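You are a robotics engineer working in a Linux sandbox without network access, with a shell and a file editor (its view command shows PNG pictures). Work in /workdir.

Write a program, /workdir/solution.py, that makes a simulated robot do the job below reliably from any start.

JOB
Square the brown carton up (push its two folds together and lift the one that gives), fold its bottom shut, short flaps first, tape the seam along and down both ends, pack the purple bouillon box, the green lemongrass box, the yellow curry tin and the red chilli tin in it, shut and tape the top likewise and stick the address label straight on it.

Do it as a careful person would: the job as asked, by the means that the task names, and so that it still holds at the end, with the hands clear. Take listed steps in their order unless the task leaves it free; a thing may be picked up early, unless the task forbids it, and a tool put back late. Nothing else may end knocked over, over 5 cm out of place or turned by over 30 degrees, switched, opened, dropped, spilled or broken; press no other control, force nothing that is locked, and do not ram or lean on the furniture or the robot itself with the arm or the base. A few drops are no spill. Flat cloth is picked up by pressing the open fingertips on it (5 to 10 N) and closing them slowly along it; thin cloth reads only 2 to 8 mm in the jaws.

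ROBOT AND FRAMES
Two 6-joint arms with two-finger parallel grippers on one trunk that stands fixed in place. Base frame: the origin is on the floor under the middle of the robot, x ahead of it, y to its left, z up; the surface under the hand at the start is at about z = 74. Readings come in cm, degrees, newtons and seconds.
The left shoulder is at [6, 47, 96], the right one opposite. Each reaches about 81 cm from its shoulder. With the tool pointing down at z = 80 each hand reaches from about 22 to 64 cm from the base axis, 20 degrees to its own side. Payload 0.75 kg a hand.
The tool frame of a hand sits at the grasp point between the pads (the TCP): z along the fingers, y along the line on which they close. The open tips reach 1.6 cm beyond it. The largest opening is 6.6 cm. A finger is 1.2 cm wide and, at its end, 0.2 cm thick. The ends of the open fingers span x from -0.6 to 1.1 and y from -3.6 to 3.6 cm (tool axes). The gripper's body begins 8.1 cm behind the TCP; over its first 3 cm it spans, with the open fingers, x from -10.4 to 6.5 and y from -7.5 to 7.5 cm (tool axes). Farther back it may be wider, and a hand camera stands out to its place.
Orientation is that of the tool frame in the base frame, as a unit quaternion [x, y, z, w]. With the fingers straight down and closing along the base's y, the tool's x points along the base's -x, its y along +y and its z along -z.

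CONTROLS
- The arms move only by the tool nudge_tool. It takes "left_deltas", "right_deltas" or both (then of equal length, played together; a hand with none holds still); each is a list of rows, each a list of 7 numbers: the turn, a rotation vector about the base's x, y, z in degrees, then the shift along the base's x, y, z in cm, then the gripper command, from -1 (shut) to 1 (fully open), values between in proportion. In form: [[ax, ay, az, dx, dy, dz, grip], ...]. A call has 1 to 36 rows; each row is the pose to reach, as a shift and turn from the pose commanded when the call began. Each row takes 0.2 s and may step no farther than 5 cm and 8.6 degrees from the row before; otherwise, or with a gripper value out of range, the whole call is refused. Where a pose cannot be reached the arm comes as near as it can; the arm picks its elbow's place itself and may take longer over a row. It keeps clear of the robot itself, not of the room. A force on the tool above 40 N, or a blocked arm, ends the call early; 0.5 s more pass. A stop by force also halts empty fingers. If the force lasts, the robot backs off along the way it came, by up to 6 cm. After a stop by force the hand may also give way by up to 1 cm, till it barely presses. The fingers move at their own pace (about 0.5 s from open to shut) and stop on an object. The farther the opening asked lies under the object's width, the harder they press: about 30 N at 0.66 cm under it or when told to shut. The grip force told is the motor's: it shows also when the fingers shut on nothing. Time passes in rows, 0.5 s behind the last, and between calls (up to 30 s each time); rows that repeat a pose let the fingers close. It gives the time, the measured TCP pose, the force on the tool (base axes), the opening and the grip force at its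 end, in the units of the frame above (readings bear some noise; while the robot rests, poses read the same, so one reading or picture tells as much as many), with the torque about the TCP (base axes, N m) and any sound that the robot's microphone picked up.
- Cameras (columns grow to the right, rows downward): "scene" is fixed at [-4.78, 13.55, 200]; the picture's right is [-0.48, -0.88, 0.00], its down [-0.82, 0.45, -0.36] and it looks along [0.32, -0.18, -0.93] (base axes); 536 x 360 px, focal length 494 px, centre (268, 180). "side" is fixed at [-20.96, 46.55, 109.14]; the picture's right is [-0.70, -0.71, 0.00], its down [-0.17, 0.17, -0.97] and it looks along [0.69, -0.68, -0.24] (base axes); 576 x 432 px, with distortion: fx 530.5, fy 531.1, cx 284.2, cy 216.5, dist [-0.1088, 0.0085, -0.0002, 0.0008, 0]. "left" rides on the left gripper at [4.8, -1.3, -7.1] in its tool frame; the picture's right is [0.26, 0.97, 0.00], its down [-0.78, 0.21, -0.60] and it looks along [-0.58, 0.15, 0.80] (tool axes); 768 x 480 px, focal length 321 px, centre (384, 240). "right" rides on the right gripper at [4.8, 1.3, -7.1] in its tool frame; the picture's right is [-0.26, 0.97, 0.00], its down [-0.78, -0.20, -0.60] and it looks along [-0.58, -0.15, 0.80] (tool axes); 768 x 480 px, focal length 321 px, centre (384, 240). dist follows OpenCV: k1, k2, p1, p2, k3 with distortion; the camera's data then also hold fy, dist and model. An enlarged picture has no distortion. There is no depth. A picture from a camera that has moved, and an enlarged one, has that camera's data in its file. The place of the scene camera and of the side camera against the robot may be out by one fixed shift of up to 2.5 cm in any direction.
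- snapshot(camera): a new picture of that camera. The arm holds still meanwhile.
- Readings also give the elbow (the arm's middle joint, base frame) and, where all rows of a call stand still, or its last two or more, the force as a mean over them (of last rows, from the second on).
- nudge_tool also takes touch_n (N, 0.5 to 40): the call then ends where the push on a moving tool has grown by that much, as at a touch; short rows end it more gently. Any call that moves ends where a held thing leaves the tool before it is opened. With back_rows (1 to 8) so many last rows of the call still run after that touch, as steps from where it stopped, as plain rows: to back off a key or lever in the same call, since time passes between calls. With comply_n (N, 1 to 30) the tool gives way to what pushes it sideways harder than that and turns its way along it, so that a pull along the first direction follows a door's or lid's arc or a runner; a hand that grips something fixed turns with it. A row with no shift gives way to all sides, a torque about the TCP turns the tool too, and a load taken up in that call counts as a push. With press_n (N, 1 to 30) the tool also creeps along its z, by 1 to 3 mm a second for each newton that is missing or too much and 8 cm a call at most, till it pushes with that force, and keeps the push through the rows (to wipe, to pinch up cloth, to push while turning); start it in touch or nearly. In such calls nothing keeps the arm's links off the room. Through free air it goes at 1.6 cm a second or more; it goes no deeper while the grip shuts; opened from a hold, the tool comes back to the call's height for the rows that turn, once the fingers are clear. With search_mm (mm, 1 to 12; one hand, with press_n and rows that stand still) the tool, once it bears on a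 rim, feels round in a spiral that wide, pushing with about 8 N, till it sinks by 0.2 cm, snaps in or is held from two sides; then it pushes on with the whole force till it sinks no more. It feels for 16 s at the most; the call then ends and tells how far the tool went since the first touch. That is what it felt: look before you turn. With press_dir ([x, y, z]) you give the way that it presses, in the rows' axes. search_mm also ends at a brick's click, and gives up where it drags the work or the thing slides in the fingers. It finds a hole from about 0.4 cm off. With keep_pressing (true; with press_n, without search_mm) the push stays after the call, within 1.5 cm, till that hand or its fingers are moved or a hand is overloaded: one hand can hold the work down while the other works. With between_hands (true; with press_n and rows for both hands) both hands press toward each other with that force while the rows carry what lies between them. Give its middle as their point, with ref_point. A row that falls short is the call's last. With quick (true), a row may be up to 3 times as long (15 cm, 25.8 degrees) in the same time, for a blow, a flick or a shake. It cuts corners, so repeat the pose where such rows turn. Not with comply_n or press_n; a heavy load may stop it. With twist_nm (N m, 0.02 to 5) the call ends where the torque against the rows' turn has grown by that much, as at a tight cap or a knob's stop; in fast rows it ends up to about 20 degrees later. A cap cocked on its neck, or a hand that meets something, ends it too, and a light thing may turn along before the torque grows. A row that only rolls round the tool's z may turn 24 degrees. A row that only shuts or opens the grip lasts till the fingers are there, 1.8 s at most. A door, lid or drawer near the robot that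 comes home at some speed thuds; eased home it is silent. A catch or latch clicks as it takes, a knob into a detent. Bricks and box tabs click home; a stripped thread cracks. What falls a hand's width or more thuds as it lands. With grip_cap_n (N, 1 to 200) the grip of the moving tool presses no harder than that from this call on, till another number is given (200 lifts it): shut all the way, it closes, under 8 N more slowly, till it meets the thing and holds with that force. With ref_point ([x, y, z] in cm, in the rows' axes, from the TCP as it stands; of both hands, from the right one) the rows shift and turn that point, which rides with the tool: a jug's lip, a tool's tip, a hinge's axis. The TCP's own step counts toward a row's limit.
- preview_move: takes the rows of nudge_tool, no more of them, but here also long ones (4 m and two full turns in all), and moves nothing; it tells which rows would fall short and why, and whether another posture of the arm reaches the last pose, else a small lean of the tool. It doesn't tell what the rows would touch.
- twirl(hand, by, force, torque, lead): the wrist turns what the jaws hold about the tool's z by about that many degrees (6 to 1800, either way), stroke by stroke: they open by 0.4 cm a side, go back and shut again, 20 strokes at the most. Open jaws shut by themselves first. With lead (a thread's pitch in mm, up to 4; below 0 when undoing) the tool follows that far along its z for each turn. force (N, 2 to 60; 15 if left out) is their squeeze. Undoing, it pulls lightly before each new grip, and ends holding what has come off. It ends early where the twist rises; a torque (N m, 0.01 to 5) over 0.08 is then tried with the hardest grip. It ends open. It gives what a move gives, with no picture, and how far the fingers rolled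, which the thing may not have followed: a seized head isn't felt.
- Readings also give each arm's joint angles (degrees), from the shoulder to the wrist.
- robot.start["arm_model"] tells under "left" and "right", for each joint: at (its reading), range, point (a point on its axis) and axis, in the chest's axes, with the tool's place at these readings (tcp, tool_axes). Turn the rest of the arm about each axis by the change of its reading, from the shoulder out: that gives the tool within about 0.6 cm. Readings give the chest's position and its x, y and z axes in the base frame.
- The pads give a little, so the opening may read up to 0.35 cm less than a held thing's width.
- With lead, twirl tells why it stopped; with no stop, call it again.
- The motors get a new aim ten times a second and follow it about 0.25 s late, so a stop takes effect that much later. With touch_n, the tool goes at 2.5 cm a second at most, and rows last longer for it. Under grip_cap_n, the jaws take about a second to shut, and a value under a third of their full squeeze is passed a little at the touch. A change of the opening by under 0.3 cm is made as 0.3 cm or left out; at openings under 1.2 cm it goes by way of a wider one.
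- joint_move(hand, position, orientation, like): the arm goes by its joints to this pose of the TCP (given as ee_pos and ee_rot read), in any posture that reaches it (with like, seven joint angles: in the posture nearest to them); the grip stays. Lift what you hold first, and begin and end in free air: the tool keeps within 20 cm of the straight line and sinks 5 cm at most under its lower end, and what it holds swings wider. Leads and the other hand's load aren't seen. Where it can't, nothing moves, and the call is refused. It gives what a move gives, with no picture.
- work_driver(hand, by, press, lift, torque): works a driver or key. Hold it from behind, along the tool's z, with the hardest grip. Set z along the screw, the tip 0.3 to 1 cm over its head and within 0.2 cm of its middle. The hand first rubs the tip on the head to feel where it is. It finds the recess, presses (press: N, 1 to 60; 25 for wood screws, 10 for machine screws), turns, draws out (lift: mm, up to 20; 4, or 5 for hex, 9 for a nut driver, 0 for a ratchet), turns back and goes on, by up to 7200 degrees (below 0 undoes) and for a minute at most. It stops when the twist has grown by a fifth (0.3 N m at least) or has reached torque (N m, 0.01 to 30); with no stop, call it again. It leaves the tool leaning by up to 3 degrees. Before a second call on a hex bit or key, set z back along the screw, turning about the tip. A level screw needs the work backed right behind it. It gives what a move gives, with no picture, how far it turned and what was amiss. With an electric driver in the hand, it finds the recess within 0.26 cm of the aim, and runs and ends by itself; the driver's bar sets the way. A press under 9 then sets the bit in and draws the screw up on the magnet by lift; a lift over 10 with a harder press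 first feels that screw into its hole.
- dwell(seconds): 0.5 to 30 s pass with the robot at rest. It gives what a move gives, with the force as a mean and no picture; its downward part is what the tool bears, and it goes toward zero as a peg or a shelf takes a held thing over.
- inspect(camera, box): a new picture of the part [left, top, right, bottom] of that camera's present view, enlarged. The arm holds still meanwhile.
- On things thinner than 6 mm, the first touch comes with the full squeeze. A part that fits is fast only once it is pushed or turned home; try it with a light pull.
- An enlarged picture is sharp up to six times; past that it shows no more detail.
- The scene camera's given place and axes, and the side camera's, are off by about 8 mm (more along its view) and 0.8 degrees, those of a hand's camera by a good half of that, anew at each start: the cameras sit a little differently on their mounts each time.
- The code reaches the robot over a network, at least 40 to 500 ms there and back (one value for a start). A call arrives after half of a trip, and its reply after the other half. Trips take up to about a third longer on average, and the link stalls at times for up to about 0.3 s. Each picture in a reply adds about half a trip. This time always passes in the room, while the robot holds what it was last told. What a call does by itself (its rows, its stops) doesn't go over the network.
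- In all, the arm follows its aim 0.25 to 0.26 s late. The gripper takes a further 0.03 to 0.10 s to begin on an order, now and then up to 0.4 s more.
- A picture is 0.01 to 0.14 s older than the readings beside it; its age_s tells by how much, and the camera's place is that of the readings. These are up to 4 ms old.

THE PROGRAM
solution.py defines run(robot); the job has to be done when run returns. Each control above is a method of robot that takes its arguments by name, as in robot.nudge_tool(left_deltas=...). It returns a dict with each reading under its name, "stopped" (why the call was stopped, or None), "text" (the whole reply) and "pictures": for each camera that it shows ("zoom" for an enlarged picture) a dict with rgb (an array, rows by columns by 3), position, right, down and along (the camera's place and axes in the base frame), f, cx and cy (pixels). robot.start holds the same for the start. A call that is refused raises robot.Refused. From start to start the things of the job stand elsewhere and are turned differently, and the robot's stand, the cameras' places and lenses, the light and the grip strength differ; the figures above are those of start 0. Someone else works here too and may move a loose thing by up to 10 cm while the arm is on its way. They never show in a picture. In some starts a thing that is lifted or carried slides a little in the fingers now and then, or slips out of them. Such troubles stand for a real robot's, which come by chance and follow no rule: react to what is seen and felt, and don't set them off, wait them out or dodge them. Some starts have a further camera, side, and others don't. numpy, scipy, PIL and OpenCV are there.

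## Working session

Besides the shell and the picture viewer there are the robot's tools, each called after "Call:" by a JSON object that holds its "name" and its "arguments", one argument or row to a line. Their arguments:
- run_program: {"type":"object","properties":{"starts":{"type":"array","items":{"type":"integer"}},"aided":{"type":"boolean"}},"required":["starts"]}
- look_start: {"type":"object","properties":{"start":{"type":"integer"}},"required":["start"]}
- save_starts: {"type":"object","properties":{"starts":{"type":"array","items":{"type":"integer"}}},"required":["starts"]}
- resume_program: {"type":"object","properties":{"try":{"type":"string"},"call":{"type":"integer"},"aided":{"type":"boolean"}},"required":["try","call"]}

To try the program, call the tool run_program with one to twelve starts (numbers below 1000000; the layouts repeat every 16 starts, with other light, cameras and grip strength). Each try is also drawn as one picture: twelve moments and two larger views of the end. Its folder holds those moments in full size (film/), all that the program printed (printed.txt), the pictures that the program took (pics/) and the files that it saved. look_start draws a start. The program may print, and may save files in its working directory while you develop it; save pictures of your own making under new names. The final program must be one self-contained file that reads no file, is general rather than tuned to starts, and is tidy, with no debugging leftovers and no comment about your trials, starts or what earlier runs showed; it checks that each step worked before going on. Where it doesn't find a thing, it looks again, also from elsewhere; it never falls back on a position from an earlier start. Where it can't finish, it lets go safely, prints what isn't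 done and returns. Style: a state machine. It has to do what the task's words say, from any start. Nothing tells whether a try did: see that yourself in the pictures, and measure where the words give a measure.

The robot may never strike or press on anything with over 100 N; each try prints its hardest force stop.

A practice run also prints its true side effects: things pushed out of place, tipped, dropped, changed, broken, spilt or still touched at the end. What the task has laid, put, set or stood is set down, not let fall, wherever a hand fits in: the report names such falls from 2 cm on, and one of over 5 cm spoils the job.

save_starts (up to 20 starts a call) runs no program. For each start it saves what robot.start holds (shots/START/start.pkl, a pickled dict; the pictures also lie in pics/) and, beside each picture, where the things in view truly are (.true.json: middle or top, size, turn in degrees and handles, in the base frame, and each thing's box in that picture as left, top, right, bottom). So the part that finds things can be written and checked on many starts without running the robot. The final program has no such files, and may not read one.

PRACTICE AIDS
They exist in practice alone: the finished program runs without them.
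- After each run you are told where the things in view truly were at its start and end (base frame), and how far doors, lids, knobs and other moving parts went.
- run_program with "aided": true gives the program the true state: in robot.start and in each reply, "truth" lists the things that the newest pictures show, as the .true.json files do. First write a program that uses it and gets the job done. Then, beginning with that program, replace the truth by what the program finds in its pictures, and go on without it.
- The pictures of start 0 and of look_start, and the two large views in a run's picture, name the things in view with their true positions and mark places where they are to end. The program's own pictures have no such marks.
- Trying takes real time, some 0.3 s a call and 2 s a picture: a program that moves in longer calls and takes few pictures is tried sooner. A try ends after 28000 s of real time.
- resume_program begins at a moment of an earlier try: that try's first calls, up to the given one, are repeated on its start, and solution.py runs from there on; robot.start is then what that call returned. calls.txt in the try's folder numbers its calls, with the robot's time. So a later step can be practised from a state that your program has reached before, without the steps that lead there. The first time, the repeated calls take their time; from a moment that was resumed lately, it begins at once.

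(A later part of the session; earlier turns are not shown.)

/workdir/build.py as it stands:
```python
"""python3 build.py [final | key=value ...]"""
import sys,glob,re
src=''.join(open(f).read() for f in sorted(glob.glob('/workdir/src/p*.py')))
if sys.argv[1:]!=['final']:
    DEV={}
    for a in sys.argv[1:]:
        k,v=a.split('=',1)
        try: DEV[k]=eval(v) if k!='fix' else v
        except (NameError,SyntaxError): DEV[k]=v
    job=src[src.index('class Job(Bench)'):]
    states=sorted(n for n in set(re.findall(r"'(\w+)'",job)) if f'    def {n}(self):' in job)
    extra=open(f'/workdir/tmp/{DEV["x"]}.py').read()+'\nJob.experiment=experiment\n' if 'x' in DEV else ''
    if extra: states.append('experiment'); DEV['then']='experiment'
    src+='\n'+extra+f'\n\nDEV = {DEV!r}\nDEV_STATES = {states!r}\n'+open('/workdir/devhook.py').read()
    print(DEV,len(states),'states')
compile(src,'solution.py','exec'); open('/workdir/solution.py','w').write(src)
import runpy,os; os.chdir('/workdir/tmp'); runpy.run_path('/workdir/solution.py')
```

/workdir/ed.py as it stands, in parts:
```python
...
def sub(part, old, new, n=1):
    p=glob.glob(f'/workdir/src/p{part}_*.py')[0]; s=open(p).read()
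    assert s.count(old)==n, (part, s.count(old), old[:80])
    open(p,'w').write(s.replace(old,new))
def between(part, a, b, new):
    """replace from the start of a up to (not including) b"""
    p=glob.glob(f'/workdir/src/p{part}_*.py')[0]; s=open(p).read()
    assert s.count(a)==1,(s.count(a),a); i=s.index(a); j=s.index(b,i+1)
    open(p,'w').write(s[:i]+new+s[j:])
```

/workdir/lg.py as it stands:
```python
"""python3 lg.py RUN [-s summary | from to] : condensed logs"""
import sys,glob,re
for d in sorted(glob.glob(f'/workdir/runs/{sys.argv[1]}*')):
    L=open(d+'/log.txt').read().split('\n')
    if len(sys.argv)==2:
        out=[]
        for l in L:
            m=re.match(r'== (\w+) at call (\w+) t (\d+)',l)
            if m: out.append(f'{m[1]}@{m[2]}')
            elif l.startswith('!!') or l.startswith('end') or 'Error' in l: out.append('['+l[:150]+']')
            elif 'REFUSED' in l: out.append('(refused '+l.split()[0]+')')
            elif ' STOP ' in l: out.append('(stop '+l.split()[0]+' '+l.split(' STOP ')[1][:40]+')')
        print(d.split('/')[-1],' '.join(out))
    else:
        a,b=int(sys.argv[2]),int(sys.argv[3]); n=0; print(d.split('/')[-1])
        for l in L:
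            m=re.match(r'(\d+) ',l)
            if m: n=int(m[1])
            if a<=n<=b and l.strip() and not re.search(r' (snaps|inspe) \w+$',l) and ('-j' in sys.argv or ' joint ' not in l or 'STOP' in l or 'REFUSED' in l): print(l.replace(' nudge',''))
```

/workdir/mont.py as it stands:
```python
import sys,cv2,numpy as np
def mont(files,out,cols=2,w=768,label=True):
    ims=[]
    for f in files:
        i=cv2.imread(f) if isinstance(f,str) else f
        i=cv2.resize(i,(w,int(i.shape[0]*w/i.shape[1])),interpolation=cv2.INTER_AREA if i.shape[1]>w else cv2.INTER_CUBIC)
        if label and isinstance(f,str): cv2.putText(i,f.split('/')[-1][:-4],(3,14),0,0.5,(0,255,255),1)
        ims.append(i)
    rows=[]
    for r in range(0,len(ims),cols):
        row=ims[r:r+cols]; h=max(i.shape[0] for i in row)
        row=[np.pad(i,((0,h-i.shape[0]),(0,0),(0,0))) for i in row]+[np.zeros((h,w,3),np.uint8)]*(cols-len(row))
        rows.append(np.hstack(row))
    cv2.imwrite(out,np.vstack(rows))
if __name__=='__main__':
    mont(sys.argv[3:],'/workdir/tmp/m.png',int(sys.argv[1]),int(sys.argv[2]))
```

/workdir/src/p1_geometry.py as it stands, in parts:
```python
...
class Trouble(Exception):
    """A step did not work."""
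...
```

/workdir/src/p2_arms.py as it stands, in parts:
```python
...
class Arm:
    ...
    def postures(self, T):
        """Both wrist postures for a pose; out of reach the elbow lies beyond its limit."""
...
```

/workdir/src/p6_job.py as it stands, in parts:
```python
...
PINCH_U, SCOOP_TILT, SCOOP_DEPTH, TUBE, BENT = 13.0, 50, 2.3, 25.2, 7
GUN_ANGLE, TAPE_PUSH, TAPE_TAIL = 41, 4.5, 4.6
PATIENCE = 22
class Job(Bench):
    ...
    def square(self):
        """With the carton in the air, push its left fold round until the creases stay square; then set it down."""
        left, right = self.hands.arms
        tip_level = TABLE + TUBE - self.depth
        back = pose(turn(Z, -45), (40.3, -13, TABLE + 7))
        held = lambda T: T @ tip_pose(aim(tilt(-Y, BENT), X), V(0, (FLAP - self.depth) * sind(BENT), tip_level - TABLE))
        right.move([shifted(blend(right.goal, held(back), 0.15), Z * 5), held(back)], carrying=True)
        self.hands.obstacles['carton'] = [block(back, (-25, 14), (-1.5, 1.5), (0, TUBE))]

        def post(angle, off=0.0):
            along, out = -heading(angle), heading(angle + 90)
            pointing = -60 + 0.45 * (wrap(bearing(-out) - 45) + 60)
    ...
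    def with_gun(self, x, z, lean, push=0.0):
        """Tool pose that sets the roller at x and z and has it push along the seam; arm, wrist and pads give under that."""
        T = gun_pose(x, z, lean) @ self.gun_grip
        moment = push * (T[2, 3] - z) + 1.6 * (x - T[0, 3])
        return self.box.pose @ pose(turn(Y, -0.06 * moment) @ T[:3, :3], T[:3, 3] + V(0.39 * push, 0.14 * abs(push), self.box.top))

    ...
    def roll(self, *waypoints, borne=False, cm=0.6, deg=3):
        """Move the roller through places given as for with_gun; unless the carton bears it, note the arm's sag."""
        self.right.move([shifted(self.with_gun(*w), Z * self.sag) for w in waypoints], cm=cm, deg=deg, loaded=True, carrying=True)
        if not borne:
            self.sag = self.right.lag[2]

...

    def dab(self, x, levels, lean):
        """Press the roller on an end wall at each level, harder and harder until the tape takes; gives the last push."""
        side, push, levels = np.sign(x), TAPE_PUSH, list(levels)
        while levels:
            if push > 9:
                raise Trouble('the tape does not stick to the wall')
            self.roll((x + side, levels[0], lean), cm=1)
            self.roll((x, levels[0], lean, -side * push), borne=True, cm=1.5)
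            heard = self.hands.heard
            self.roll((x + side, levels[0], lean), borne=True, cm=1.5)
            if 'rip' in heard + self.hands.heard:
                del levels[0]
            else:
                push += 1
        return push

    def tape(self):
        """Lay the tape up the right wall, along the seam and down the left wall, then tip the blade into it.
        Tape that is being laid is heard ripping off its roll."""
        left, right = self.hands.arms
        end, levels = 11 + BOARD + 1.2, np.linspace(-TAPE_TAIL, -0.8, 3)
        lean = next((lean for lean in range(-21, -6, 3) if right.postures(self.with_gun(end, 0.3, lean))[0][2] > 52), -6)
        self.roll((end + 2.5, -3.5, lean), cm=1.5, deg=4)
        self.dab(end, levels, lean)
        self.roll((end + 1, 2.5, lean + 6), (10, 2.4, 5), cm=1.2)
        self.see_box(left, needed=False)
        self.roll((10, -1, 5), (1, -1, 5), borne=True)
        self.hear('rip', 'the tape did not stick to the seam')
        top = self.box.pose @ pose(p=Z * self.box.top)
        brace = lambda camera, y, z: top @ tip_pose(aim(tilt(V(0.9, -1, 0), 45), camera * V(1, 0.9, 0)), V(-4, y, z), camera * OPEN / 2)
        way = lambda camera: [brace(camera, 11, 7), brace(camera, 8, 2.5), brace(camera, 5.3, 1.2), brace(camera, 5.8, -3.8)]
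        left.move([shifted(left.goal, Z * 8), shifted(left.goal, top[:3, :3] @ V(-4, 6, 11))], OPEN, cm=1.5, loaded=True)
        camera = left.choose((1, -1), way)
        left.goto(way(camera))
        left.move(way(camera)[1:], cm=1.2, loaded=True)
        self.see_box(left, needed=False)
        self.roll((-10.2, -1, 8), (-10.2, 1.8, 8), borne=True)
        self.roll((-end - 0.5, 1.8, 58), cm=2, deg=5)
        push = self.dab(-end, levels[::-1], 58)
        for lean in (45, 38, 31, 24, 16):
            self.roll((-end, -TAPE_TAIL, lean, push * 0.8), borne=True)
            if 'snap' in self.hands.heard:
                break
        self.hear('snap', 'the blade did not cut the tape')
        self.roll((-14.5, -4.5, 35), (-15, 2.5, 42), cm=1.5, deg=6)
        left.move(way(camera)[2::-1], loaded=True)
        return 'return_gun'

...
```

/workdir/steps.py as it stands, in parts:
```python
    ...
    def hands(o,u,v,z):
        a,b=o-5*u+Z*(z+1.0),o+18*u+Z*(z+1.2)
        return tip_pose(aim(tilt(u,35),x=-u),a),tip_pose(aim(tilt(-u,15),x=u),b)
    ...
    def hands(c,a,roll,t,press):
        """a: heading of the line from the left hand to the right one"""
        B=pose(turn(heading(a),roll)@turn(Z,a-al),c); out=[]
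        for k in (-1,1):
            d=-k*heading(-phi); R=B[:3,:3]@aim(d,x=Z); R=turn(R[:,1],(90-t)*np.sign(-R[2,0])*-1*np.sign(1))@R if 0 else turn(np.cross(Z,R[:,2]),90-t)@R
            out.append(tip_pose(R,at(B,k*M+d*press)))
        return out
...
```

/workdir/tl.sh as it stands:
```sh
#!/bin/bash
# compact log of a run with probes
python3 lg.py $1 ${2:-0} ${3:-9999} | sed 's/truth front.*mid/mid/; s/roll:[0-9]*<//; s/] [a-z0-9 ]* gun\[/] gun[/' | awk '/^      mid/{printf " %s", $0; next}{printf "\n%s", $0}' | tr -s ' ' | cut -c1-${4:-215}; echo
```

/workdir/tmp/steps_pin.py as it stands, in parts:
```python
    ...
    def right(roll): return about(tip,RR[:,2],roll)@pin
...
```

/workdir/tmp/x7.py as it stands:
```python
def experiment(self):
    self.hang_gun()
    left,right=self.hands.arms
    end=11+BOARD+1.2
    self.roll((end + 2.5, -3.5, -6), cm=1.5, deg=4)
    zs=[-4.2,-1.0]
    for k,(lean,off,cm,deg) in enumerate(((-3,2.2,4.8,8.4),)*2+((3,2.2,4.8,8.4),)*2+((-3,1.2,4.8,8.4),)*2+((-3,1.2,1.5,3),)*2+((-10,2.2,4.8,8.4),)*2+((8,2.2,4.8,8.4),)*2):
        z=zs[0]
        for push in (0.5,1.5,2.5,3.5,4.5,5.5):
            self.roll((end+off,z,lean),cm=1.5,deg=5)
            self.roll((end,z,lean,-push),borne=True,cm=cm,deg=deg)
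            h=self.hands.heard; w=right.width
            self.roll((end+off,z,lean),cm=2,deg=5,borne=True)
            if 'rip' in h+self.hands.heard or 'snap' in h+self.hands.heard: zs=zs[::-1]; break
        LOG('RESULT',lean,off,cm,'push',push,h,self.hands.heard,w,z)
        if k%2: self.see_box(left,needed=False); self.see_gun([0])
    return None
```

```bash
cd /workdir && ./tl.sh 106_start51 0 9999 170 | head -70; cat devhook.py
```

```text
106_start51
resumed /workdir/runs/105_start51/job_1197.0_hang_gun.pkl [ 0. 0. -0.]
== hang_gun at call 615 t 0 cpu 1
616 1199s hang_gun:1692 R7 tip[57.6 -26.8 104.2] lag[0.2 -0 0.9] a1 F[-9 -2 -6] w2.19
 fit 618_001 tape share 0.52 n 116 x[0.8 -0.7 0.8 -1.6 -2.8 0.6] sd 0.12 roll [59.3 -30.1 95.9] roller [55.2 -26. 85.3] | gun [58.0, -29.1, 99.8] -4.0 t92
619 1203s hang_gun:1701 R5 tip[57 -26.2 105.4] lag[0.2 -0.1 0.7] a1 F[3 1 -8] w2.19
 fit 621_002 tape share 0.50 n 113 x[-0. -0.2 -0. 1.3 0.7 2.3] sd 0.13 roll [58.6 -30.2 97.2] roller [54.4 -26.4 86.5] | gun [57.4, -28.7, 101.1] -53.0 t89
== tape at call 619 t 1203 cpu 1
622 1208s tape:1756 R8 tip[60.8 -30.3 97.6] lag[0.4 0.3 1 ] a2 F[-10 0 -6] w2.19 M[2 -29 -12] mid[ 42.5 -14.8 79.2] gun[24. -0.4 8.2]
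624 1210s tape:1757 R3 tip[59.7 -29.1 96.9] lag[0.4 0.1 0.9] a2 F[14 1 -5] w2.19 M[-15 5 18] mid[ 42.5 -14.8 79.2] gun[22.3 -0.4 7.4]
626 1213s tape:1757 R3 tip[58.9 -28.4 97 ] lag[-0.5 1.8 0.7] a3 F[13 -1 -5] w2.27 M[-6 -83 2] mid[ 42.4 -14.8 79.2] gun[21.5 -0.3 7.4]
628 1215s tape:1757 R3 tip[60 -29.2 96.8] lag[0.1 0.2 0.9] a1 F[-10 -0 -5] w2.19 M[17 -10 -22] mid[ 42.4 -14.8 79.2] gun[22.6 -0.2 7.2]
630 1218s tape:1757 R2 tip[60 -29.2 96.8] lag[0.1 0.2 0.9] a1 F[-8 -0 -3] w2.19 M[16 -7 -17] mid[ 42.4 -14.8 79.2] gun[22.6 -0.2 7.2]
632 1220s tape:1757 R4 tip[58.8 -28.2 96.9] lag[-0.5 1.9 0.9] a3 F[16 -3 -4] w2.32 M[-15 -71 27] mid[ 42.4 -14.8 79.2] gun[21.3 -0.2 7.2]
634 1223s tape:1757 R4 tip[59.8 -29.1 96.7] lag[0.3 0.1 1 ] a1 F[-5 -1 -4] w2.19 M[-1 16 15] mid[ 42.4 -14.8 79.2] gun[22.3 -0.3 7. ]
636 1225s tape:1757 R2 tip[59.8 -29.1 96.7] lag[0.2 0.2 1 ] a1 F[-5 -1 -4] w2.19 M[-1 14 13] mid[ 42.4 -14.8 79.2] gun[22.5 -0.3 7. ]
638 1228s tape:1757 R4 tip[58.8 -28.1 97.1] lag[-0.8 2.2 0.7] a4 F[13 -2 -7] w2.35 M[8 -131 -18] | heard: rip mid[ 42.4 -14.8 79.2] gun[21.2 -0.1 7.2]
640 1230s tape:1757 R4 tip[59.8 -29.1 96.8] lag[0.2 0.1 1 ] a1 F[-5 -1 -4] w2.19 M[-3 21 15] mid[ 42.4 -14.8 79.2] gun[22.3 -0.3 6.8]
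642 1233s tape:1757 R3 tip[59.9 -29.1 98.7] lag[0.2 0.1 1 ] a1 F[3 0 -9] w2.19 M[23 -10 -17] mid[ 42.4 -14.8 79.2] gun[22.4 -0.2 8.8]
644 1236s tape:1757 R4 tip[58.8 -28.1 99 ] lag[-0.8 2.2 0.7] a4 F[13 -2 -6] w2.35 M[12 -142 -26] | heard: rip mid[ 42.4 -14.8 79.2] gun[21.2 -0.1 8.9]
646 1238s tape:1757 R4 tip[59.7 -29.2 98.8] lag[0.3 0.3 0.9] a1 F[-10 -1 -5] w2.30 M[0 18 11] mid[ 42.4 -14.8 79.2] gun[22.3 -0.4 8.6]
648 1241s tape:1757 R3 tip[60 -29.4 100.7] lag[0.1 0.4 0.8] a1 F[3 -0 -8] w2.19 M[17 -10 -16] mid[ 42.4 -14.8 79.2] gun[22.6 -0.2 10.7]
650 1244s tape:1757 R4 tip[58.9 -28.1 100.6] lag[-0.8 2.2 0.8] a4 F[18 -3 -4] w2.35 M[2 -125 -11] | heard: rip mid[ 42.4 -14.8 79.2] gun[21.2 -0. 10.3]
652 1246s tape:1757 R4 tip[60 -29.1 100.5] lag[0.1 0.1 0.9] a1 F[-9 -0 -6] w2.19 M[13 -4 -13] mid[ 42.4 -14.8 79.2] gun[22.4 -0. 10.1]
654 1251s tape:1758 R14 tip[51.1 -21.2 106.2] lag[0.3 0.1 0.6] a1 F[8 4 -2] w2.19 M[-14 25 8] mid[ 42.4 -14.8 79.2] gun[12.9 -0.2 16.3]
 fit 657_003 card share 0.61 n 234 x[42.5 -15. -42.9 94. 90. 90. 90. 90. 90. 90. 89.9 90. ] sd 0.06 mid[42.4 -14.8 79.2] b90 f90 l91 r93 sq87
658 1259s tape:1760 R23 tip[45.1 -15.6 105.5] lag[-0.3 0.6 -2.2] a3 F[5 1 11] w2.19 M[-36 -8 2] | heard: rip, rip, rip mid[ 42.4 -14.8 79.2] gun[ 4.7 -0.3 15.7]
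660 1264s tape:1765 L13 tip[39.7 -4 92.5] lag[0.1 0.1 -0.2] a0 F[4 -9 -2] w6.59 mid[ 42.4 -14.8 79.2] gun[ 4.7 -0.3 15.7]
663 1271s tape:1768 L13 tip[43.7 -6.7 81.8] lag[-0.1 1 -3.2] a3 F[-10 14 22] w6.59
 truth front[47.4 -8.9 79.2] yaw -43.0 tilt 90 b90 f90 l91 r93 sq87 gun[ 4.6 -0.3 15.7]
 fit 666_004 card share 0.72 n 254 x[42.5 -15. -42.7 93.7 90. 90. 90. 90. 90. 90. 89.9 90. ] sd 0.04
 truth front[47.4 -8.9 79.2] yaw -43.0 tilt 90 b90 f90 l91 r93 sq87
667 1280s tape:1770 R27 tip[35.6 -7.1 106.1] lag[0.3 0.3 -0 ] a1 F[-2 -1 -8] w2.19 M[26 16 6] | heard: rip, rip, rip, rip mid[ 42.5 -14.8 79.2] gun[-8.1 -0.5 16.4]
669 1284s tape:1771 R12 tip[22.8 4.8 98 ] lag[0.3 0.1 1 ] a2 F[1 -10 -3] w2.19 M[-1 55 15] mid[ 42.5 -14.9 79.2] gun[-22.5 -0.4 12. ]
671 1287s tape:1772 R4 tip[22.6 5 95.9] lag[0.2 0.2 0.9] a1 F[1 -4 -2] w2.19 M[-0 18 -21] mid[ 42.5 -14.9 79.2] gun[-22.8 -0.5 10. ]
673 1289s tape:1772 R3 tip[23.1 4.3 96.1] lag[2.2 -0.4 0.7] a2 F[-5 14 -5] w2.27 M[-22 67 -35] | heard: rip mid[ 42.6 -14.9 79.2] gun[-21.9 -0.6 10. ]
675 1292s tape:1772 R3 tip[22.5 5.2 95.9] lag[0.3 0.1 0.9] a1 F[1 -10 -5] w2.27 M[9 40 25] mid[ 42.6 -14.9 79.2] gun[-23.1 -0.5 9.5]
677 1294s tape:1772 R3 tip[22.5 5 94.1] lag[0.3 0.2 0.8] a1 F[-0 -1 -3] w2.27 M[-5 24 -23] mid[ 42.6 -15. 79.2] gun[-22.9 -0.7 7.7]
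679 1297s tape:1772 R3 tip[23.6 4.1 93.9] lag[1.7 -0.3 1 ] a3 F[-6 13 -6] w2.32 M[-33 92 -39] | heard: rip mid[ 42.6 -15. 79.2] gun[-21.6 -0.4 7.5]
681 1299s tape:1772 R3 tip[22.4 5.1 93.9] lag[0.4 0.1 0.9] a1 F[1 -9 -2] w2.32 M[12 41 22] mid[ 42.6 -15. 79.2] gun[-23. -0.6 7.4]
683 1302s tape:1772 R3 tip[22.4 5 92 ] lag[0.4 0.2 0.8] a1 F[0 -0 -1] w2.32 M[-4 28 -24] mid[ 42.6 -15. 79.2] gun[-23. -0.7 5.5]
685 1304s tape:1772 R3 tip[23.7 4 91.9] lag[1.6 -0.2 1 ] a3 F[-4 14 -8] w2.35 M[-22 103 -35] | heard: snap, rip mid[ 42.7 -15. 79.2] gun[-21.4 -0.6 5.5]
687 1306s tape:1772 R3 tip[22.4 5.1 92.1] lag[0.3 0.1 0.8] a1 F[-0 -10 -3] w2.35 M[13 42 21] mid[ 42.7 -15. 79.2] gun[-23.1 -0.6 5.5]
689 1311s tape:1774 R12 tip[26.2 2.1 95.3] lag[1 -0.2 0.6] a2 F[-1 13 -7] w2.32 M[2 42 -12] mid[ 42.7 -15. 79.2] gun[-18.7 -0.3 7.8]
691 1314s tape:1774 R6 tip[27.6 0.8 96.7] lag[1 -0.2 0.6] a2 F[-1 11 -5] w2.32 M[4 30 -17] | heard: snap mid[ 42.7 -15. 79.2] gun[-17.2 -0.3 8.5]
693 1317s tape:1778 R8 tip[24.2 3.5 102.7] lag[0.4 0.1 0.8] a2 F[1 -10 -5] w2.32 M[4 50 12] mid[ 42.7 -15. 79.2] gun[-21.6 -0.7 14.7]
695 1320s tape:1779 L6 tip[46.9 -1.9 89.3] lag[0.2 0.1 0.1] a0 F[2 -1 -4] w6.59 mid[ 42.5 -14.7 79.2] gun[-21.5 -0.6 14.7]
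== return_gun at call 695 t 1320 cpu 3
699 1334s lay_gun:1792<return_gun:1803 R36 tip[43.8 -42.3 115 ] lag[-0.1 -0.1 0.4] a1 F[2 0 -2] w2.24
700 1337s lay_gun:1792<return_gun:1803 R11 tip[37.2 -44.7 98.6] lag[0.4 0.1 -0.2] a0 F[7 0 -3] w2.24
701 1342s lay_gun:1793<return_gun:1803 R21 tip[33.4 -44.2 75.7] lag[0.2 -0.1 -0.1] a0 F[-4 0 1] w2.19
702 1344s lay_gun:1795<return_gun:1803 R2 tip[33.4 -44.2 75.7] lag[0.2 -0 -0.1] a0 F[-2 -1 -1] w6.59
703 1347s lay_gun:1796<return_gun:1803 R5 tip[33.7 -44.2 87.1] lag[-0 -0 -0.5] a1 F[1 0 -4] w6.59
 fit 706_005 red share 0.87 n 118 x[39.8 -43.1 -3.6] sd 0.05 | tin [40.7, -17.5, 79.9] 94.0 t0
== check_tape at call 704 t 1350 cpu 3
 fit 707_006 card share 0.88 n 204 x[42.7 -14.9 -42.3 92.6 90. 90. 90. 90. 90. 90. 89.9 90. ] sd 0.04
 truth front[47.5 -8.8 79.2] yaw -43.0 tilt 90 
 coverage 1.0
709 1355s check_tape:1814 L1 tip[32.8 69 104.9] lag[0.2 0.1 -0 ] a0 F[-1 0 -4] w6.59 R1 tip[32.5 -69.4 104.4] lag[0.1 -0 -0.3] a0 F[2 -4 -1] w6.59 M[6 -24 4]
 coverage 1.0
 coverage 1.0
== stick_label at call 717 t 1372 cpu 3
stopped
end t 1372 cpu 3



# ---- development hook (not part of the final program)
import sys as _sys, os as _os, pickle as _pk, glob as _glob, re as _re, traceback as _tb, time as _time, builtins as _bi
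np.set_printoptions(precision=1, suppress=True, linewidth=220)
_log = open('log.txt', 'w', buffering=1)
def LOG(*a): _bi.print(*a, file=_log)
def print(*a): LOG('!!', *a); _bi.print(*a)
def _where():
    f, out = _sys._getframe(1), []
    while f:
        s = f.f_locals.get('self')
        if isinstance(s, Bench) and f.f_code.co_name not in ('run', 'g', '<lambda>', '<listcomp>', '<dictcomp>', '<genexpr>'): out.append(f'{f.f_code.co_name}:{f.f_lineno}')
        f = f.f_back
    return '<'.join(out[:1] + out[1:][-1:])
def _drawn(view, solids, colour):
    im = np.ascontiguousarray(view.rgb[..., ::-1]); S = view.local(np.array(solids))
    for uv, W in view.outlines(S).values(): cv2.polylines(im, [np.round(np.clip(uv, -1e5, 1e5) * 8).astype(np.int32)], True, (255, 200, 0), 1, cv2.LINE_AA, 3)
    r = view.rim(S)
    if r:
        st = np.maximum(r[4], .9); f, g, h = find_edges(view.tint(colour), view.hidden(colour), r[2], r[3] * st[:, None], 5); hit = g & (np.abs(f * st / r[4]) < 3)
        for p, a, b in zip(r[2], hit, h):
            if a or not b: cv2.circle(im, tuple(np.round(p).astype(int).tolist()), 2, (0, 255, 0) if a else (0, 0, 255), -1)
    return im
class _Tap:
    def __init__(s, robot): s.robot, s.start, s.Refused, s.n, s.job, s.truth, s.move, s.t, s.fits = robot, robot.start, robot.Refused, 0, None, {}, None, 0, 0
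    def __getattr__(s, name):
        def call(**k):
            s.n += 1
            try: r = getattr(s.robot, name)(**k)
            except s.Refused as e: LOG(s.n, _where(), name, 'REFUSED', str(e)[:200]); s.n -= DEV.get('refused', 0); raise
            s.t = r.get('time_s', s.t)
            if 'right_moment' in r: s.last = r
            if 'truth' in r: s.truth = {t['name']: t for t in r['truth']}
            line = f"{s.n} {s.t:.0f}s {_where()} {name[:5]}"
            if name in ('nudge_tool', 'joint_move', 'dwell'):
                s.move = s.n, r['time_s'], r['right_ee_pos']
                for a in s.job.hands.arms:
                    if a.side + '_deltas' in k or k.get('hand') == a.side:
                        a.read(r)
                        line += f" {a.side[0].upper()}{len(k.get(a.side + '_deltas', []))} tip{a.tip} " + (f"lag{a.lag} a{gap(a.goal, a.pose)[1]:.0f} F{a.force.round()} w{a.width:.2f}" + (f" M{(s.job.box.pose[:3, :3].T @ a.moment).round()}" if ('tape' in _where() or 'exper' in _where()) and a.side == 'right' else '') if name != 'joint_move' else f'q{a.q.round()}')
                text = r['text']; extra = _re.findall(r'(?:heard|sound)[^\n]*', text) + [l for l in text.split('\n') if 'short' in l]
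                line += ''.join(' | ' + x[:200] for x in extra) + (f" STOP {r['stopped']}" if r['stopped'] else '')
            else: line += ' ' + k.get('camera', '')
            LOG(_re.sub(r'\[ +', '[', _re.sub(r' +', ' ', line)).replace('. ', ' ').replace('.]', ']'))
            if name == 'nudge_tool' and _where().split('<')[-1].split(':')[0] in DEV.get('probe', ()):
                cv2.imwrite(f'f{s.n:03d}_probe.jpg', s.inspect(camera='scene', box=[160, 70, 428, 250])['pictures']['zoom']['rgb'][..., ::-1]); LOG('      ' + _true_box() + ''.join(f" gun{at(inv(s.job.box.pose @ pose(p=Z * s.job.box.top)), v['centre'])}" for n, v in s.truth.items() if n == 'red tape gun' and 'tape' in _where()))
            return r
        return call
def _true_box():
    t = _tap.truth
    if 'brown carton' not in t: return ''
    c = t['brown carton']; out = f"truth front{V(*c['centre'])} yaw {c['yaw']} tilt {c['tilt']}"
    if 'brown carton back wall' in t: out += f" mid{(V(*c['centre']) + t['brown carton back wall']['centre']) / 2}"
    return out + ' ' + ' '.join(n.split()[2][0] + f"{v['now']:.0f}" for n, v in sorted(t.items()) if n.startswith('brown carton ') and 'now' in v and ('top' if _tap.job.box and _tap.job.box.upright else 'bottom') in n) + ''.join(f" sq{v['now']:.0f}" for n, v in t.items() if n == 'brown carton left wall')
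_fit = Fit.__init__
def _fit2(self, views, colour, model, *a, **k):
    _fit(self, views, colour, model, *a, **k); _tap.fits += 1; tag = f'{_tap.n:03d}_{_tap.fits:03d}'
    line = f'    fit {tag} {colour} share {self.share:.2f} n {self.count}'
    if len(self.x) < 20:
        line += f' x{self.x} sd {np.sqrt(np.trace(self.cov[:2, :2])):.2f}'
        T = _tap.truth
        if colour == 'tape': S = model(self.x); line += f' roll {S[0].mean(0)} roller {S[1].mean(0)}'
        if colour == 'card': line += '\n      ' + _true_box()
        for n, v in T.items():
            if colour != 'card' and (n.startswith(colour) and 'gun' not in n or colour in ('red', 'tape') and n == 'red tape gun' or colour == 'paper' and 'label' in n) and 'centre' in v: line += f" | {n.split()[-1]} {v['centre']} {v.get('yaw')} t{v.get('tilt')}"
    LOG(_re.sub(r'\[ +', '[', _re.sub(r'(?<=\S) +', ' ', line)))
    if len(self.x) < 20 or self.share < 0.8:
        for i, v in enumerate(views): cv2.imwrite(f'f{tag}_{i}.jpg', _drawn(v, model(self.x), colour), [cv2.IMWRITE_JPEG_QUALITY, 80])
Fit.__init__ = _fit2
_bfit = Box.fit
def _bfit2(self, views, *a, **k):
    before = self.state.copy(); r = _bfit(self, views, *a, **k)
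    if _tap.truth:
        _pk.dump(dict(where=_where(), before=before, state=self.state, upright=self.upright, ok=r, truth=_tap.truth, q=[a.q for a in _tap.job.hands.arms], w=[a.width for a in _tap.job.hands.arms],
                  views=[dict(png=cv2.imencode('.png', v.rgb)[1], f=v.f, centre=v.centre, camera=v.camera, name=v.arm.side if v.arm else 'scene', white=_tap.job.eyes.white[v.arm.side if v.arm else 'scene']) for v in views]), open(f'box_{_tap.n:03d}.pkl', 'wb'))
    return r
Box.fit = _bfit2
_cov = coverage
def coverage(view, points, aside):
    r = _cov(view, points, aside); im = np.ascontiguousarray(view.rgb[..., ::-1]); LOG('    coverage', r)
    for p in view.pixel(points): cv2.circle(im, tuple(np.round(np.clip(p, -1e4, 1e4)).astype(int).tolist()), 1, (255, 0, 0), -1)
    cv2.imwrite(f'f{_tap.n:03d}_cov.jpg', im); return r
class _P(_pk.Pickler):
    def persistent_id(s, o): return 'robot' if o is _tap else o.__name__ if isinstance(o, type) and globals().get(o.__name__) is o else None
class _U(_pk.Unpickler):
    def persistent_load(s, p): return _tap if p == 'robot' else globals()[p]
class _Stop(Exception): pass
def _state(name, f):
    def g(self):
        LOG(f'== {name} at call {_tap.move and _tap.move[0]} t {_tap.t:.0f} cpu {_time.process_time():.0f}')
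        if _tap.move:
            with open(f'job_{_tap.move[1]:.1f}_{name}.pkl', 'wb') as h:
                _pk.dump((_tap.move, name), h); o = self.eyes.overview; keep = dict(o.__dict__)
                for k in ('rgb', 'light', 'hue', 'chroma', 'dark'): o.__dict__.pop(k, None)
                _P(h).dump(self); o.__dict__.update(keep)
        if name == DEV.get('stop') or (name, self.done) == DEV.get('stop'): raise _Stop
        try: return f(self)
        except Trouble:
            LOG('   ', ' '.join(f'{x.name}:{x.lineno}' for x in _tb.extract_tb(_sys.exc_info()[2])[1:])); self.troubled = getattr(self, 'troubled', 0) + 1
            for cam in ('scene', 'left', 'right') if DEV.get('shots', 1) else ():
                cv2.imwrite(f'f{_tap.n + 1:03d}_trouble_{cam}.jpg', (self.eyes.scene(grid((25, 60), (-35, 5), (80, 80))) if cam == 'scene' else self.eyes.hand(getattr(self, cam))).rgb[..., ::-1])
            LOG('      ' + _true_box())
            if self.troubled > DEV.get('troubles', 99): LOG('!!', name, _sys.exc_info()[1]); _bi.print(name, _sys.exc_info()[1]); raise _Stop
            raise
    return g
for _n in DEV_STATES: setattr(Job, _n, _state(_n, getattr(Job, _n)))
def run(robot):
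    global _tap
    _tap = _Tap(robot); t = robot.start['time_s']; state = 'survey'
    if t > 0:
        hits = []
        for p in sorted(_glob.glob(f'/workdir/runs/{DEV["src"]}*/job_*.pkl'), key=lambda p: -_os.path.getmtime(p)):
            move, name = _pk.load(open(p, 'rb'))
            if move[0] == DEV['call'] and DEV.get('state', name) == name: hits.append(p)
        h = open(hits[-1], 'rb'); _tap.move, state = _pk.load(h); job = _U(h).load(); _tap.n = _tap.move[0]; job.troubled = 0; LOG('resumed', hits[-1], np.subtract(_tap.move[2], robot.start['right_ee_pos']))
        for a in job.hands.arms: a.read(robot.start)
        state = DEV.get('then', state); exec(DEV.get('fix', ''), globals(), dict(job=job))
    else: job = Job(_tap)
    _tap.job = job
    try: job.run(state)
    except _Stop: LOG('stopped')
    except Exception: LOG(_tb.format_exc()); _bi.print(_tb.format_exc()[-400:])
    LOG(f'end t {_tap.t:.0f} cpu {_time.process_time():.0f}')
```

```bash
cd /workdir && cat ed.py && python3 - <<'EOF'
from ed import *
between(6,'    def dab(self','    def tape(self):','''    def dab(self, x, levels, lean):
        """Dab the roller briskly on an end wall at each level; where the tape does not take, harder and less far down."""
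        side, push = np.sign(x), TAPE_PUSH
        for level in levels:
            for tries in range(8):
                z = max(level, 0.3 * tries - TAPE_TAIL)
                self.roll((x + 2.2 * side, z, lean), cm=1.5, deg=5)
                self.roll((x, z, lean, -side * push), borne=True, cm=4.8, deg=8.4)
                heard = self.hands.heard
                self.roll((x + 2.2 * side, z, lean), borne=True, cm=2, deg=5)
                if 'rip' in heard + self.hands.heard:
                    break
                push += 1
                if push > 7.5:
                    raise Trouble('the tape does not stick to the wall')

''')
sub(6,'''        lean = next((lean for lean in range(-21, -6, 3) if right.postures(self.with_gun(end, 0.3, lean))[0][2] > 52), -6)
        self.roll((end + 2.5, -3.5, lean), cm=1.5, deg=4)
        self.dab(end, levels, lean)
        self.roll((end + 1, 2.5, lean + 6), (10, 2.4, 5), cm=1.2)
''','''        self.roll((end + 2.5, -3.5, -6), cm=1.5, deg=4)
        self.dab(end, levels, -6)
        self.roll((end + 1, 2.5, 0), (10, 2.4, 5), cm=1.2)
''')
sub(6,"        push = self.dab(-end, levels[::-1], 58)\n","        self.dab(-end, levels[::-1], 58)\n")
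sub(6,"lean, push * 0.8), borne=True)","lean, 3.6), borne=True)")
sub(6,"TAPE_TAIL = 41, 4.5, 4.6","TAPE_TAIL = 41, 2.5, 4.6")
sub(6,"        left, right = self.hands.arms\n        end, levels =","        left, end, levels = self.left,")
EOF
grep -n "left, end, levels" src/p6_job.py
python3 build.py stop=stick_label troubles=0 "probe=('tape',)" src=105_start51 call=615 state=hang_gun "fix=job.box.known={0,1,2,3};job.box.flaps[:]=90"
```

```text
"""from ed import *: sub(part, old, new)"""
import glob
def sub(part, old, new, n=1):
    p=glob.glob(f'/workdir/src/p{part}_*.py')[0]; s=open(p).read()
    assert s.count(old)==n, (part, s.count(old), old[:80])
    open(p,'w').write(s.replace(old,new))
def between(part, a, b, new):
    """replace from the start of a up to (not including) b"""
    p=glob.glob(f'/workdir/src/p{part}_*.py')[0]; s=open(p).read()
    assert s.count(a)==1,(s.count(a),a); i=s.index(a); j=s.index(b,i+1)
    open(p,'w').write(s[:i]+new+s[j:])
528:        left, end, levels = self.left, 11 + BOARD + 1.2, np.linspace(-TAPE_TAIL, -0.8, 3)
{'stop': 'stick_label', 'troubles': 0, 'probe': ('tape',), 'src': '105_start51', 'call': 615, 'state': 'hang_gun', 'fix': 'job.box.known={0,1,2,3};job.box.flaps[:]=90'} 19 states
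```

Call:
{"name": "resume_program", "arguments": {
  "try": "105_start51",
  "call": 615,
  "aided": true
}}

```text
start 51: the program ran to its end; ended at 1321 s after 88 calls; force stops 0; side effects: kit carton front top is still touched; kit gun is still touched; picture: runs/110_start51/film.png
truly, at the start (base frame, cm): brown carton middle [37.2, -6.6, 74.2], turned -88.0 degrees; purple bouillon box middle [46.4, 21.8, 75.6], turned 165.0 degrees; brown carton inside top [32.7, -6.7, 81.8], turned -88.0 degrees; green lemongrass box middle [31.7, 21.8, 75.7], turned -159.0 degrees; yellow curry tin middle [35.4, 10.9, 75.9], turned 41.0 degrees; red chilli tin middle [56.0, -1.8, 75.8], turned 156.0 degrees; address label middle [58.0, 18.8, 81.5], turned -80.0 degrees; blue toothpick holder middle [26.2, 38.5, 76.9], turned -90.0 degrees; black pepper shaker middle [33.4, 41.5, 76.8], turned -90.0 degrees; brown carton left bottom flap middle [28.6, -3.3, 74.8], turned to 0.0 degrees (shut 90.0, open 0.0); brown carton front bottom flap middle [28.3, -6.8, 74.2], turned to 0.0 degrees (shut 90.0, open 0.0); brown carton back bottom flap middle [28.8, -21.8, 75.1], turned to 0.0 degrees (shut 90.0, open 0.0); label feeder middle [60.5, 19.2, 77.7], turned -80.0 degrees; brown carton left wall middle [37.1, -3.0, 74.8], turned to 2.0 degrees (shut 90.0, open 0.0); brown carton back wall middle [37.7, -21.5, 75.1], turned to 178.0 degrees (shut 90.0, open 0.0); small sherry glass middle [26.2, 45.5, 76.8], turned -90.0 degrees
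truly, at the end (base frame, cm): brown carton middle [48.1, -9.2, 79.2], turned -41.0 degrees; address label middle [58.0, 18.8, 81.5], turned -80.0 degrees; brown carton front top flap middle [45.6, -12.1, 84.3], turned to 90.3 degrees (shut 90.0, open 0.0); brown carton left top flap middle [37.8, -10.3, 83.9], turned to 90.8 degrees (shut 90.0, open 0.0); red tape gun middle [23.2, 1.0, 94.0], turned -56.0 degrees; brown carton left wall middle [34.9, -7.9, 79.2], turned to 87.5 degrees (shut 90.0, open 0.0); brown carton front bottom flap middle [45.6, -12.1, 74.2], turned to 90.0 degrees (shut 90.0, open 0.0); brown carton left bottom flap middle [37.8, -10.3, 74.5], turned to 89.7 degrees (shut 90.0, open 0.0); brown carton back top flap middle [41.0, -18.4, 84.3], turned to 90.3 degrees (shut 90.0, open 0.0); brown carton right top flap middle [48.8, -20.2, 83.7], turned to 92.9 degrees (shut 90.0, open 0.0); brown carton back wall middle [38.5, -21.3, 79.2], turned to 92.5 degrees (shut 90.0, open 0.0); brown carton right wall middle [51.8, -22.6, 79.2], turned to 87.5 degrees (shut 90.0, open 0.0); label feeder middle [60.5, 19.2, 77.7], turned -80.0 degrees; leaflet middle [73.8, -19.8, 87.3], turned -97.0 degrees; blue toothpick holder middle [26.2, 38.5, 76.9], turned -90.0 degrees; black pepper shaker middle [33.4, 41.5, 76.8], turned -90.0 degrees
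truly, parts that move: brown carton left bottom flap turns from 90 (shut) to 0 (open) degrees: 0 at the start, 0 to 89.7 on the way, 89.7 at the end; brown carton front bottom flap turns from 90 (shut) to 0 (open) degrees: 0 at the start, 0 to 90 on the way, 90 at the end; brown carton back bottom flap turns from 90 (shut) to 0 (open) degrees: 0 at the start, 0 to 90 on the way, 90 at the end; brown carton left wall turns from 90 (shut) to 0 (open) degrees: 2 at the start, 2 to 87.5 on the way, 87.5 at the end; brown carton back wall turns from 90 (shut) to 0 (open) degrees: 178 at the start, 92.5 to 178 on the way, 92.5 at the end; brown carton left top flap turns from 90 (shut) to 0 (open) degrees: 90.7 at the start, 90.7 to 90.8 on the way, 90.8 at the end; brown carton front top flap turns from 90 (shut) to 0 (open) degrees: 90.4 at the start, 90.3 to 90.4 on the way, 90.3 at the end; brown carton back top flap turns from 90 (shut) to 0 (open) degrees: 90.4 at the start, 90.3 to 90.4 on the way, 90.3 at the end
tape the tape does not stick to the wall
```

```bash
cd /workdir && ./tl.sh 110_start51 0 9999 170 | sed -n 9,70p
```

```text
== tape at call 619 t 1203 cpu 1
622 1207s tape:1754 R5 tip[57.6 -26.9 99.6] lag[0.2 -0 0.8] a1 F[-1 0 -1] w2.19 M[1 -2 -2]
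 truth front[47.4 -8.9 79.2] yaw -43.0 tilt 90 b90 f90 l91 r93 sq87 gun[20.5 -0.1 10.3]
624 1210s tape:1755 R2 tip[57.3 -26.7 98.5] lag[0.3 -0 0.8] a1 F[1 -0 -1] w2.19 M[-19 12 12]
 truth front[47.4 -8.9 79.2] yaw -43.0 tilt 90 b90 f90 l91 r93 sq87 gun[20.1 -0.2 9.2]
626 1212s tape:1755 R2 tip[55.8 -25.6 98.9] lag[-0.3 1.3 0.5] a2 F[14 -0 -3] w2.19 M[-16 -48 15] | heard: rip
 truth front[47.4 -8.9 79.2] yaw -43.0 tilt 90 b90 f90 l91 r93 sq87 gun[18.4 -0.4 9.6]
628 1214s tape:1755 R3 tip[57.4 -26.9 98.5] lag[0.2 0.2 0.8] a2 F[-9 -2 -6] w2.19 M[21 0 -10]
 truth front[47.4 -8.9 79.2] yaw -43.0 tilt 90 b90 f90 l91 r93 sq87 gun[20.4 -0.3 9.2]
630 1217s tape:1755 R3 tip[57.3 -26.9 100.5] lag[0.2 0.2 0.7] a1 F[3 0 -8] w2.19 M[23 3 -11]
 truth front[47.4 -8.9 79.2] yaw -43.0 tilt 90 b90 f90 l91 r93 sq87 gun[20.4 -0.3 11.3]
632 1219s tape:1755 R2 tip[55.6 -25.5 100.6] lag[-0.2 1.3 0.5] a2 F[12 0 -4] w2.19 M[1 -51 2]
 truth front[47.3 -8.9 79.2] yaw -43.0 tilt 90 b90 f90 l91 r93 sq87 gun[18.2 -0.4 11.3]
634 1221s tape:1755 R3 tip[57.4 -27 100.3] lag[0.2 0.3 0.9] a1 F[-10 -1 -6] w2.19 M[21 5 -14]
 truth front[47.3 -8.9 79.2] yaw -43.0 tilt 90 b90 f90 l91 r93 sq87 gun[20.4 -0.3 10.9]
636 1224s tape:1755 R2 tip[57.4 -27 100.3] lag[0.1 0.2 0.9] a1 F[-7 -1 -5] w2.19 M[16 -1 -14]
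 truth front[47.3 -8.9 79.2] yaw -43.0 tilt 90 b90 f90 l91 r93 sq87 gun[20.4 -0.3 11. ]
638 1226s tape:1755 R2 tip[55.6 -25.3 100.7] lag[-0.4 1.4 0.6] a3 F[15 -0 -4] w2.21 M[-19 -57 12] | heard: rip
 truth front[47.3 -8.8 79.2] yaw -43.0 tilt 90 b90 f90 l91 r93 sq87 gun[18.1 -0.3 11.4]
640 1228s tape:1755 R3 tip[57.2 -26.9 100.3] lag[0.3 0.2 1 ] a1 F[-9 -3 -6] w2.19 M[9 4 -6]
 truth front[47.3 -8.8 79.2] yaw -43.0 tilt 90 b90 f90 l91 r93 sq87 gun[20.2 -0.4 10.9]
642 1231s tape:1755 R3 tip[57.4 -27 102.4] lag[0.2 0.3 0.8] a1 F[2 1 -8] w2.19 M[22 -3 -13]
 truth front[47.3 -8.8 79.2] yaw -43.0 tilt 90 b90 f90 l91 r93 sq87 gun[20.4 -0.3 13. ]
644 1233s tape:1755 R2 tip[55.5 -25.2 102.9] lag[-0.3 1.3 0.2] a2 F[8 -0 -4] w2.21 M[12 -83 -8] | heard: rip
 truth front[47.2 -8.8 79.2] yaw -43.0 tilt 90 b90 f90 l91 r93 sq87 gun[18. -0.3 13.5]
646 1236s tape:1755 R3 tip[57.3 -27 102.3] lag[0.2 0.3 0.8] a2 F[-9 -1 -6] w2.19 M[22 -2 -12]
 truth front[47.2 -8.8 79.2] yaw -43.0 tilt 90 b90 f90 l91 r93 sq87 gun[20.4 -0.4 12.8]
648 1240s tape:1756 R11 tip[51 -21.1 106.2] lag[0.3 0.1 0.6] a1 F[10 4 -2] w2.19 M[-11 29 7]
 truth front[47.2 -8.8 79.2] yaw -43.0 tilt 90 b90 f90 l91 r93 sq87 gun[12.7 -0.3 17. ]
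 fit 651_003 card share 0.72 n 286 x[42.4 -14.9 -43. 95.5 90. 90. 90. 90. 90. 90. 89.9 90. ] sd 0.08 mid[42.2 -14.6 79.2] b90 f90 l91 r93 sq87
652 1248s tape:1758 R22 tip[44.7 -15.5 104.8] lag[0 0.5 -1.5] a2 F[7 3 8] w2.19 M[-39 -9 3] | heard: rip, rip, rip
 truth front[47.2 -8.8 79.2] yaw -43.0 tilt 90 b90 f90 l91 r93 sq87 gun[ 4.4 -0.3 15.6]
654 1252s tape:1763 L13 tip[39.8 -4 92.4] lag[0 0.1 -0.1] a0 F[4 -10 -2] w6.59 | heard: rip
 truth front[47.2 -8.8 79.2] yaw -43.0 tilt 90 b90 f90 l91 r93 sq87 gun[ 4.3 -0.4 15.6]
657 1260s tape:1766 L13 tip[43.8 -6.7 81.8] lag[-0.3 1.1 -3.2] a3 F[-11 14 23] w6.59
 truth front[47.5 -9.2 79.2] yaw -44.0 tilt 90 b90 f90 l91 r93 sq87 gun[ 4.1 -0.4 15.6]
 fit 660_004 card share 0.71 n 243 x[42.6 -15.3 -43.4 93.9 90. 90. 90. 90. 90. 90. 89.9 90. ] sd 0.04 mid[42.5 -15. 79.2] b90 f90 l91 r93 sq87
661 1269s tape:1768 R26 tip[35.8 -7.2 105.9] lag[0.2 0.2 0.1] a1 F[0 -1 -8] w2.19 M[27 13 8] | heard: rip, rip, rip
 truth front[47.6 -9.3 79.2] yaw -44.0 tilt 90 b90 f90 l91 r93 sq88 gun[-8.1 -0.6 16.9]
663 1273s tape:1769 R12 tip[23.1 4.8 98.1] lag[0.3 0.1 1 ] a2 F[-0 -12 -3] w2.19 M[-0 59 18]
 truth front[47.6 -9.3 79.2] yaw -44.0 tilt 90 b90 f90 l91 r93 sq88 gun[-23.1 -0.7 12.5]
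665 1276s tape:1770 R3 tip[21.8 5.9 95.9] lag[0.4 0.1 0.9] a1 F[2 -11 -3] w2.19 M[-0 44 23]
 truth front[47.6 -9.3 79.2] yaw -44.0 tilt 90 b90 f90 l91 r93 sq88 gun[-24.9 -0.7 10.4]
667 1278s tape:1770 R2 tip[23.9 4.2 95.9] lag[0.9 -0.2 0.9] a2 F[-3 14 -7] w2.21 M[-14 63 -29]
 truth front[47.7 -9.4 79.2] yaw -43.0 tilt 90 b90 f90 l91 r93 sq88 gun[-22.2 -0.7 10.1]
669 1280s tape:1770 R3 tip[21.7 6 95.8] lag[0.5 -0 1 ] a1 F[-0 -9 -4] w2.21 M[14 35 12]
 truth front[47.7 -9.4 79.2] yaw -43.0 tilt 90 b90 f90 l91 r93 sq88 gun[-25. -0.8 10. ]
671 1283s tape:1770 R2 tip[21.8 6 95.8] lag[0.5 -0 1 ] a1 F[-0 -9 -4] w2.21 M[16 32 13]
 truth front[47.7 -9.4 79.2] yaw -43.0 tilt 90 b90 f90 l91 r93 sq88 gun[-25. -0.7 10. ]
673 1285s tape:1770 R2 tip[24.1 3.8 96 ] lag[1 0 0.8] a2 F[-3 14 -7] w2.27 M[-14 61 -32]
 truth front[47.7 -9.4 79.2] yaw -43.0 tilt 90 b90 f90 l91 r93 sq88 gun[-21.7 -0.8 10.1]
675 1287s tape:1770 R3 tip[21.7 5.9 96 ] lag[0.5 0.1 0.8] a1 F[1 -10 -5] w2.30 M[10 33 20]
 truth front[47.8 -9.4 79.2] yaw -43.0 tilt 90 b90 f90 l91 r93 sq88 gun[-25. -0.8 10. ]
677 1290s tape:1770 R2 tip[21.8 5.9 96 ] lag[0.5 0.1 0.8] a1 F[2 -9 -4] w2.27 M[15 29 14]
 truth front[47.8 -9.4 79.2] yaw -43.0 tilt 90 b90 f90 l91 r93 sq88 gun[-24.9 -0.7 9.9]
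679 1292s tape:1770 R2 tip[24.5 3.9 95.8] lag[1.1 -0.2 1 ] a2 F[-4 14 -7] w2.35 M[-18 75 -33]
 truth front[47.8 -9.4 79.2] yaw -43.0 tilt 90 b90 f90 l91 r93 sq88 gun[-21.6 -0.5 9.8]
681 1295s tape:1770 R4 tip[21.8 5.9 95.8] lag[0.4 0.1 0.9] a1 F[0 -11 -3] w2.32 M[18 41 22]
 truth front[47.8 -9.4 79.2] yaw -43.0 tilt 90 b90 f90 l91 r93 sq88 gun[-24.9 -0.9 9.6]
683 1297s tape:1770 R2 tip[21.8 5.9 95.8] lag[0.4 0.1 0.9] a1 F[2 -10 -3] w2.32 M[17 36 20]
 truth front[47.8 -9.4 79.2] yaw -43.0 tilt 90 b90 f90 l91 r93 sq88 gun[-24.9 -0.9 9.6]
685 1300s tape:1770 R2 tip[24.7 3.7 95.9] lag[1.2 -0.1 1 ] a3 F[-3 15 -8] w2.40 M[-11 89 -29]
```

```bash
cd /workdir && ./tl.sh 110_start51 0 9999 170 | sed -n 70,110p; ls runs/110_start51 | grep -i trouble
```

```text
685 1300s tape:1770 R2 tip[24.7 3.7 95.9] lag[1.2 -0.1 1 ] a3 F[-3 15 -8] w2.40 M[-11 89 -29]
 truth front[48. -9.3 79.2] yaw -42.0 tilt 90 b90 f90 l91 r93 sq88 gun[-21.3 -0.8 9.7]
687 1302s tape:1770 R4 tip[21.7 5.9 95.8] lag[0.5 0.1 1 ] a1 F[1 -11 -4] w2.40 M[19 36 22]
 truth front[48. -9.3 79.2] yaw -42.0 tilt 90 b90 f90 l91 r93 sq88 gun[-25.1 -1.2 9.5]
689 1304s tape:1770 R2 tip[21.7 5.9 95.9] lag[0.5 0.1 1 ] a1 F[1 -9 -4] w2.38 M[15 36 19]
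 truth front[48. -9.3 79.2] yaw -42.0 tilt 90 b90 f90 l91 r93 sq88 gun[-25.1 -1.2 9.5]
691 1307s tape:1770 R3 tip[24.9 3.7 96.1] lag[1.4 -0.3 0.8] a3 F[-4 15 -7] w2.43 M[-15 78 -40]
 truth front[48. -9.3 79.2] yaw -42.0 tilt 90 b90 f90 l91 r93 sq88 gun[-21.3 -0.8 9.9]
693 1309s tape:1770 R4 tip[21.8 5.9 96 ] lag[0.4 0 0.9] a1 F[1 -11 -3] w2.43 M[17 36 20]
 truth front[48. -9.3 79.2] yaw -42.0 tilt 90 b90 f90 l91 r93 sq88 gun[-25.1 -1.2 9.6]
695 1312s tape:1770 R2 tip[21.9 6 96 ] lag[0.4 0 0.9] a1 F[1 -10 -3] w2.40 M[19 38 23]
 truth front[48. -9.3 79.2] yaw -42.0 tilt 90 b90 f90 l91 r93 sq88 gun[-25.1 -1.2 9.6]
697 1314s tape:1770 R3 tip[25.2 3.6 96 ] lag[1.5 -0.4 0.8] a3 F[-3 10 -7] w2.46 M[-5 101 -16]
 truth front[48.1 -9.2 79.2] yaw -41.0 tilt 90 b90 f90 l91 r93 sq88 gun[-21. -0.8 9.8]
699 1317s tape:1770 R4 tip[21.7 5.9 95.8] lag[0.5 0.1 1 ] a1 F[1 -10 -4] w2.46 M[17 38 25]
 truth front[48.1 -9.2 79.2] yaw -41.0 tilt 90 b90 f90 l91 r93 sq88 gun[-25.3 -1.5 9.3]
 tape:1770 dab:1748 mid[ 43.3 -15.2 79.2] b90 f90 l91 r93 sq88
!! tape the tape does not stick to the wall
stopped
end t 1317 cpu 2

f701_trouble_scene.jpg
f702_trouble_left.jpg
f703_trouble_right.jpg
```

```bash
cd /workdir && cd runs/110_start51 && python3 ../../mont.py 3 560 f661_probe.jpg f665_probe.jpg f667_probe.jpg f673_probe.jpg f701_trouble_scene.jpg f702_trouble_left.jpg; ls | grep probe | tr '\n' ' '
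```

```text
f622_probe.jpg f624_probe.jpg f626_probe.jpg f628_probe.jpg f630_probe.jpg f632_probe.jpg f634_probe.jpg f636_probe.jpg f638_probe.jpg f640_probe.jpg f642_probe.jpg f644_probe.jpg f646_probe.jpg f648_probe.jpg f652_probe.jpg f654_probe.jpg f657_probe.jpg f661_probe.jpg f663_probe.jpg f665_probe.jpg f667_probe.jpg f669_probe.jpg f671_probe.jpg f673_probe.jpg f675_probe.jpg f677_probe.jpg f679_probe.jpg f681_probe.jpg f683_probe.jpg f685_probe.jpg f687_probe.jpg f689_probe.jpg f691_probe.jpg f693_probe.jpg f695_probe.jpg f697_probe.jpg f699_probe.jpg 
```

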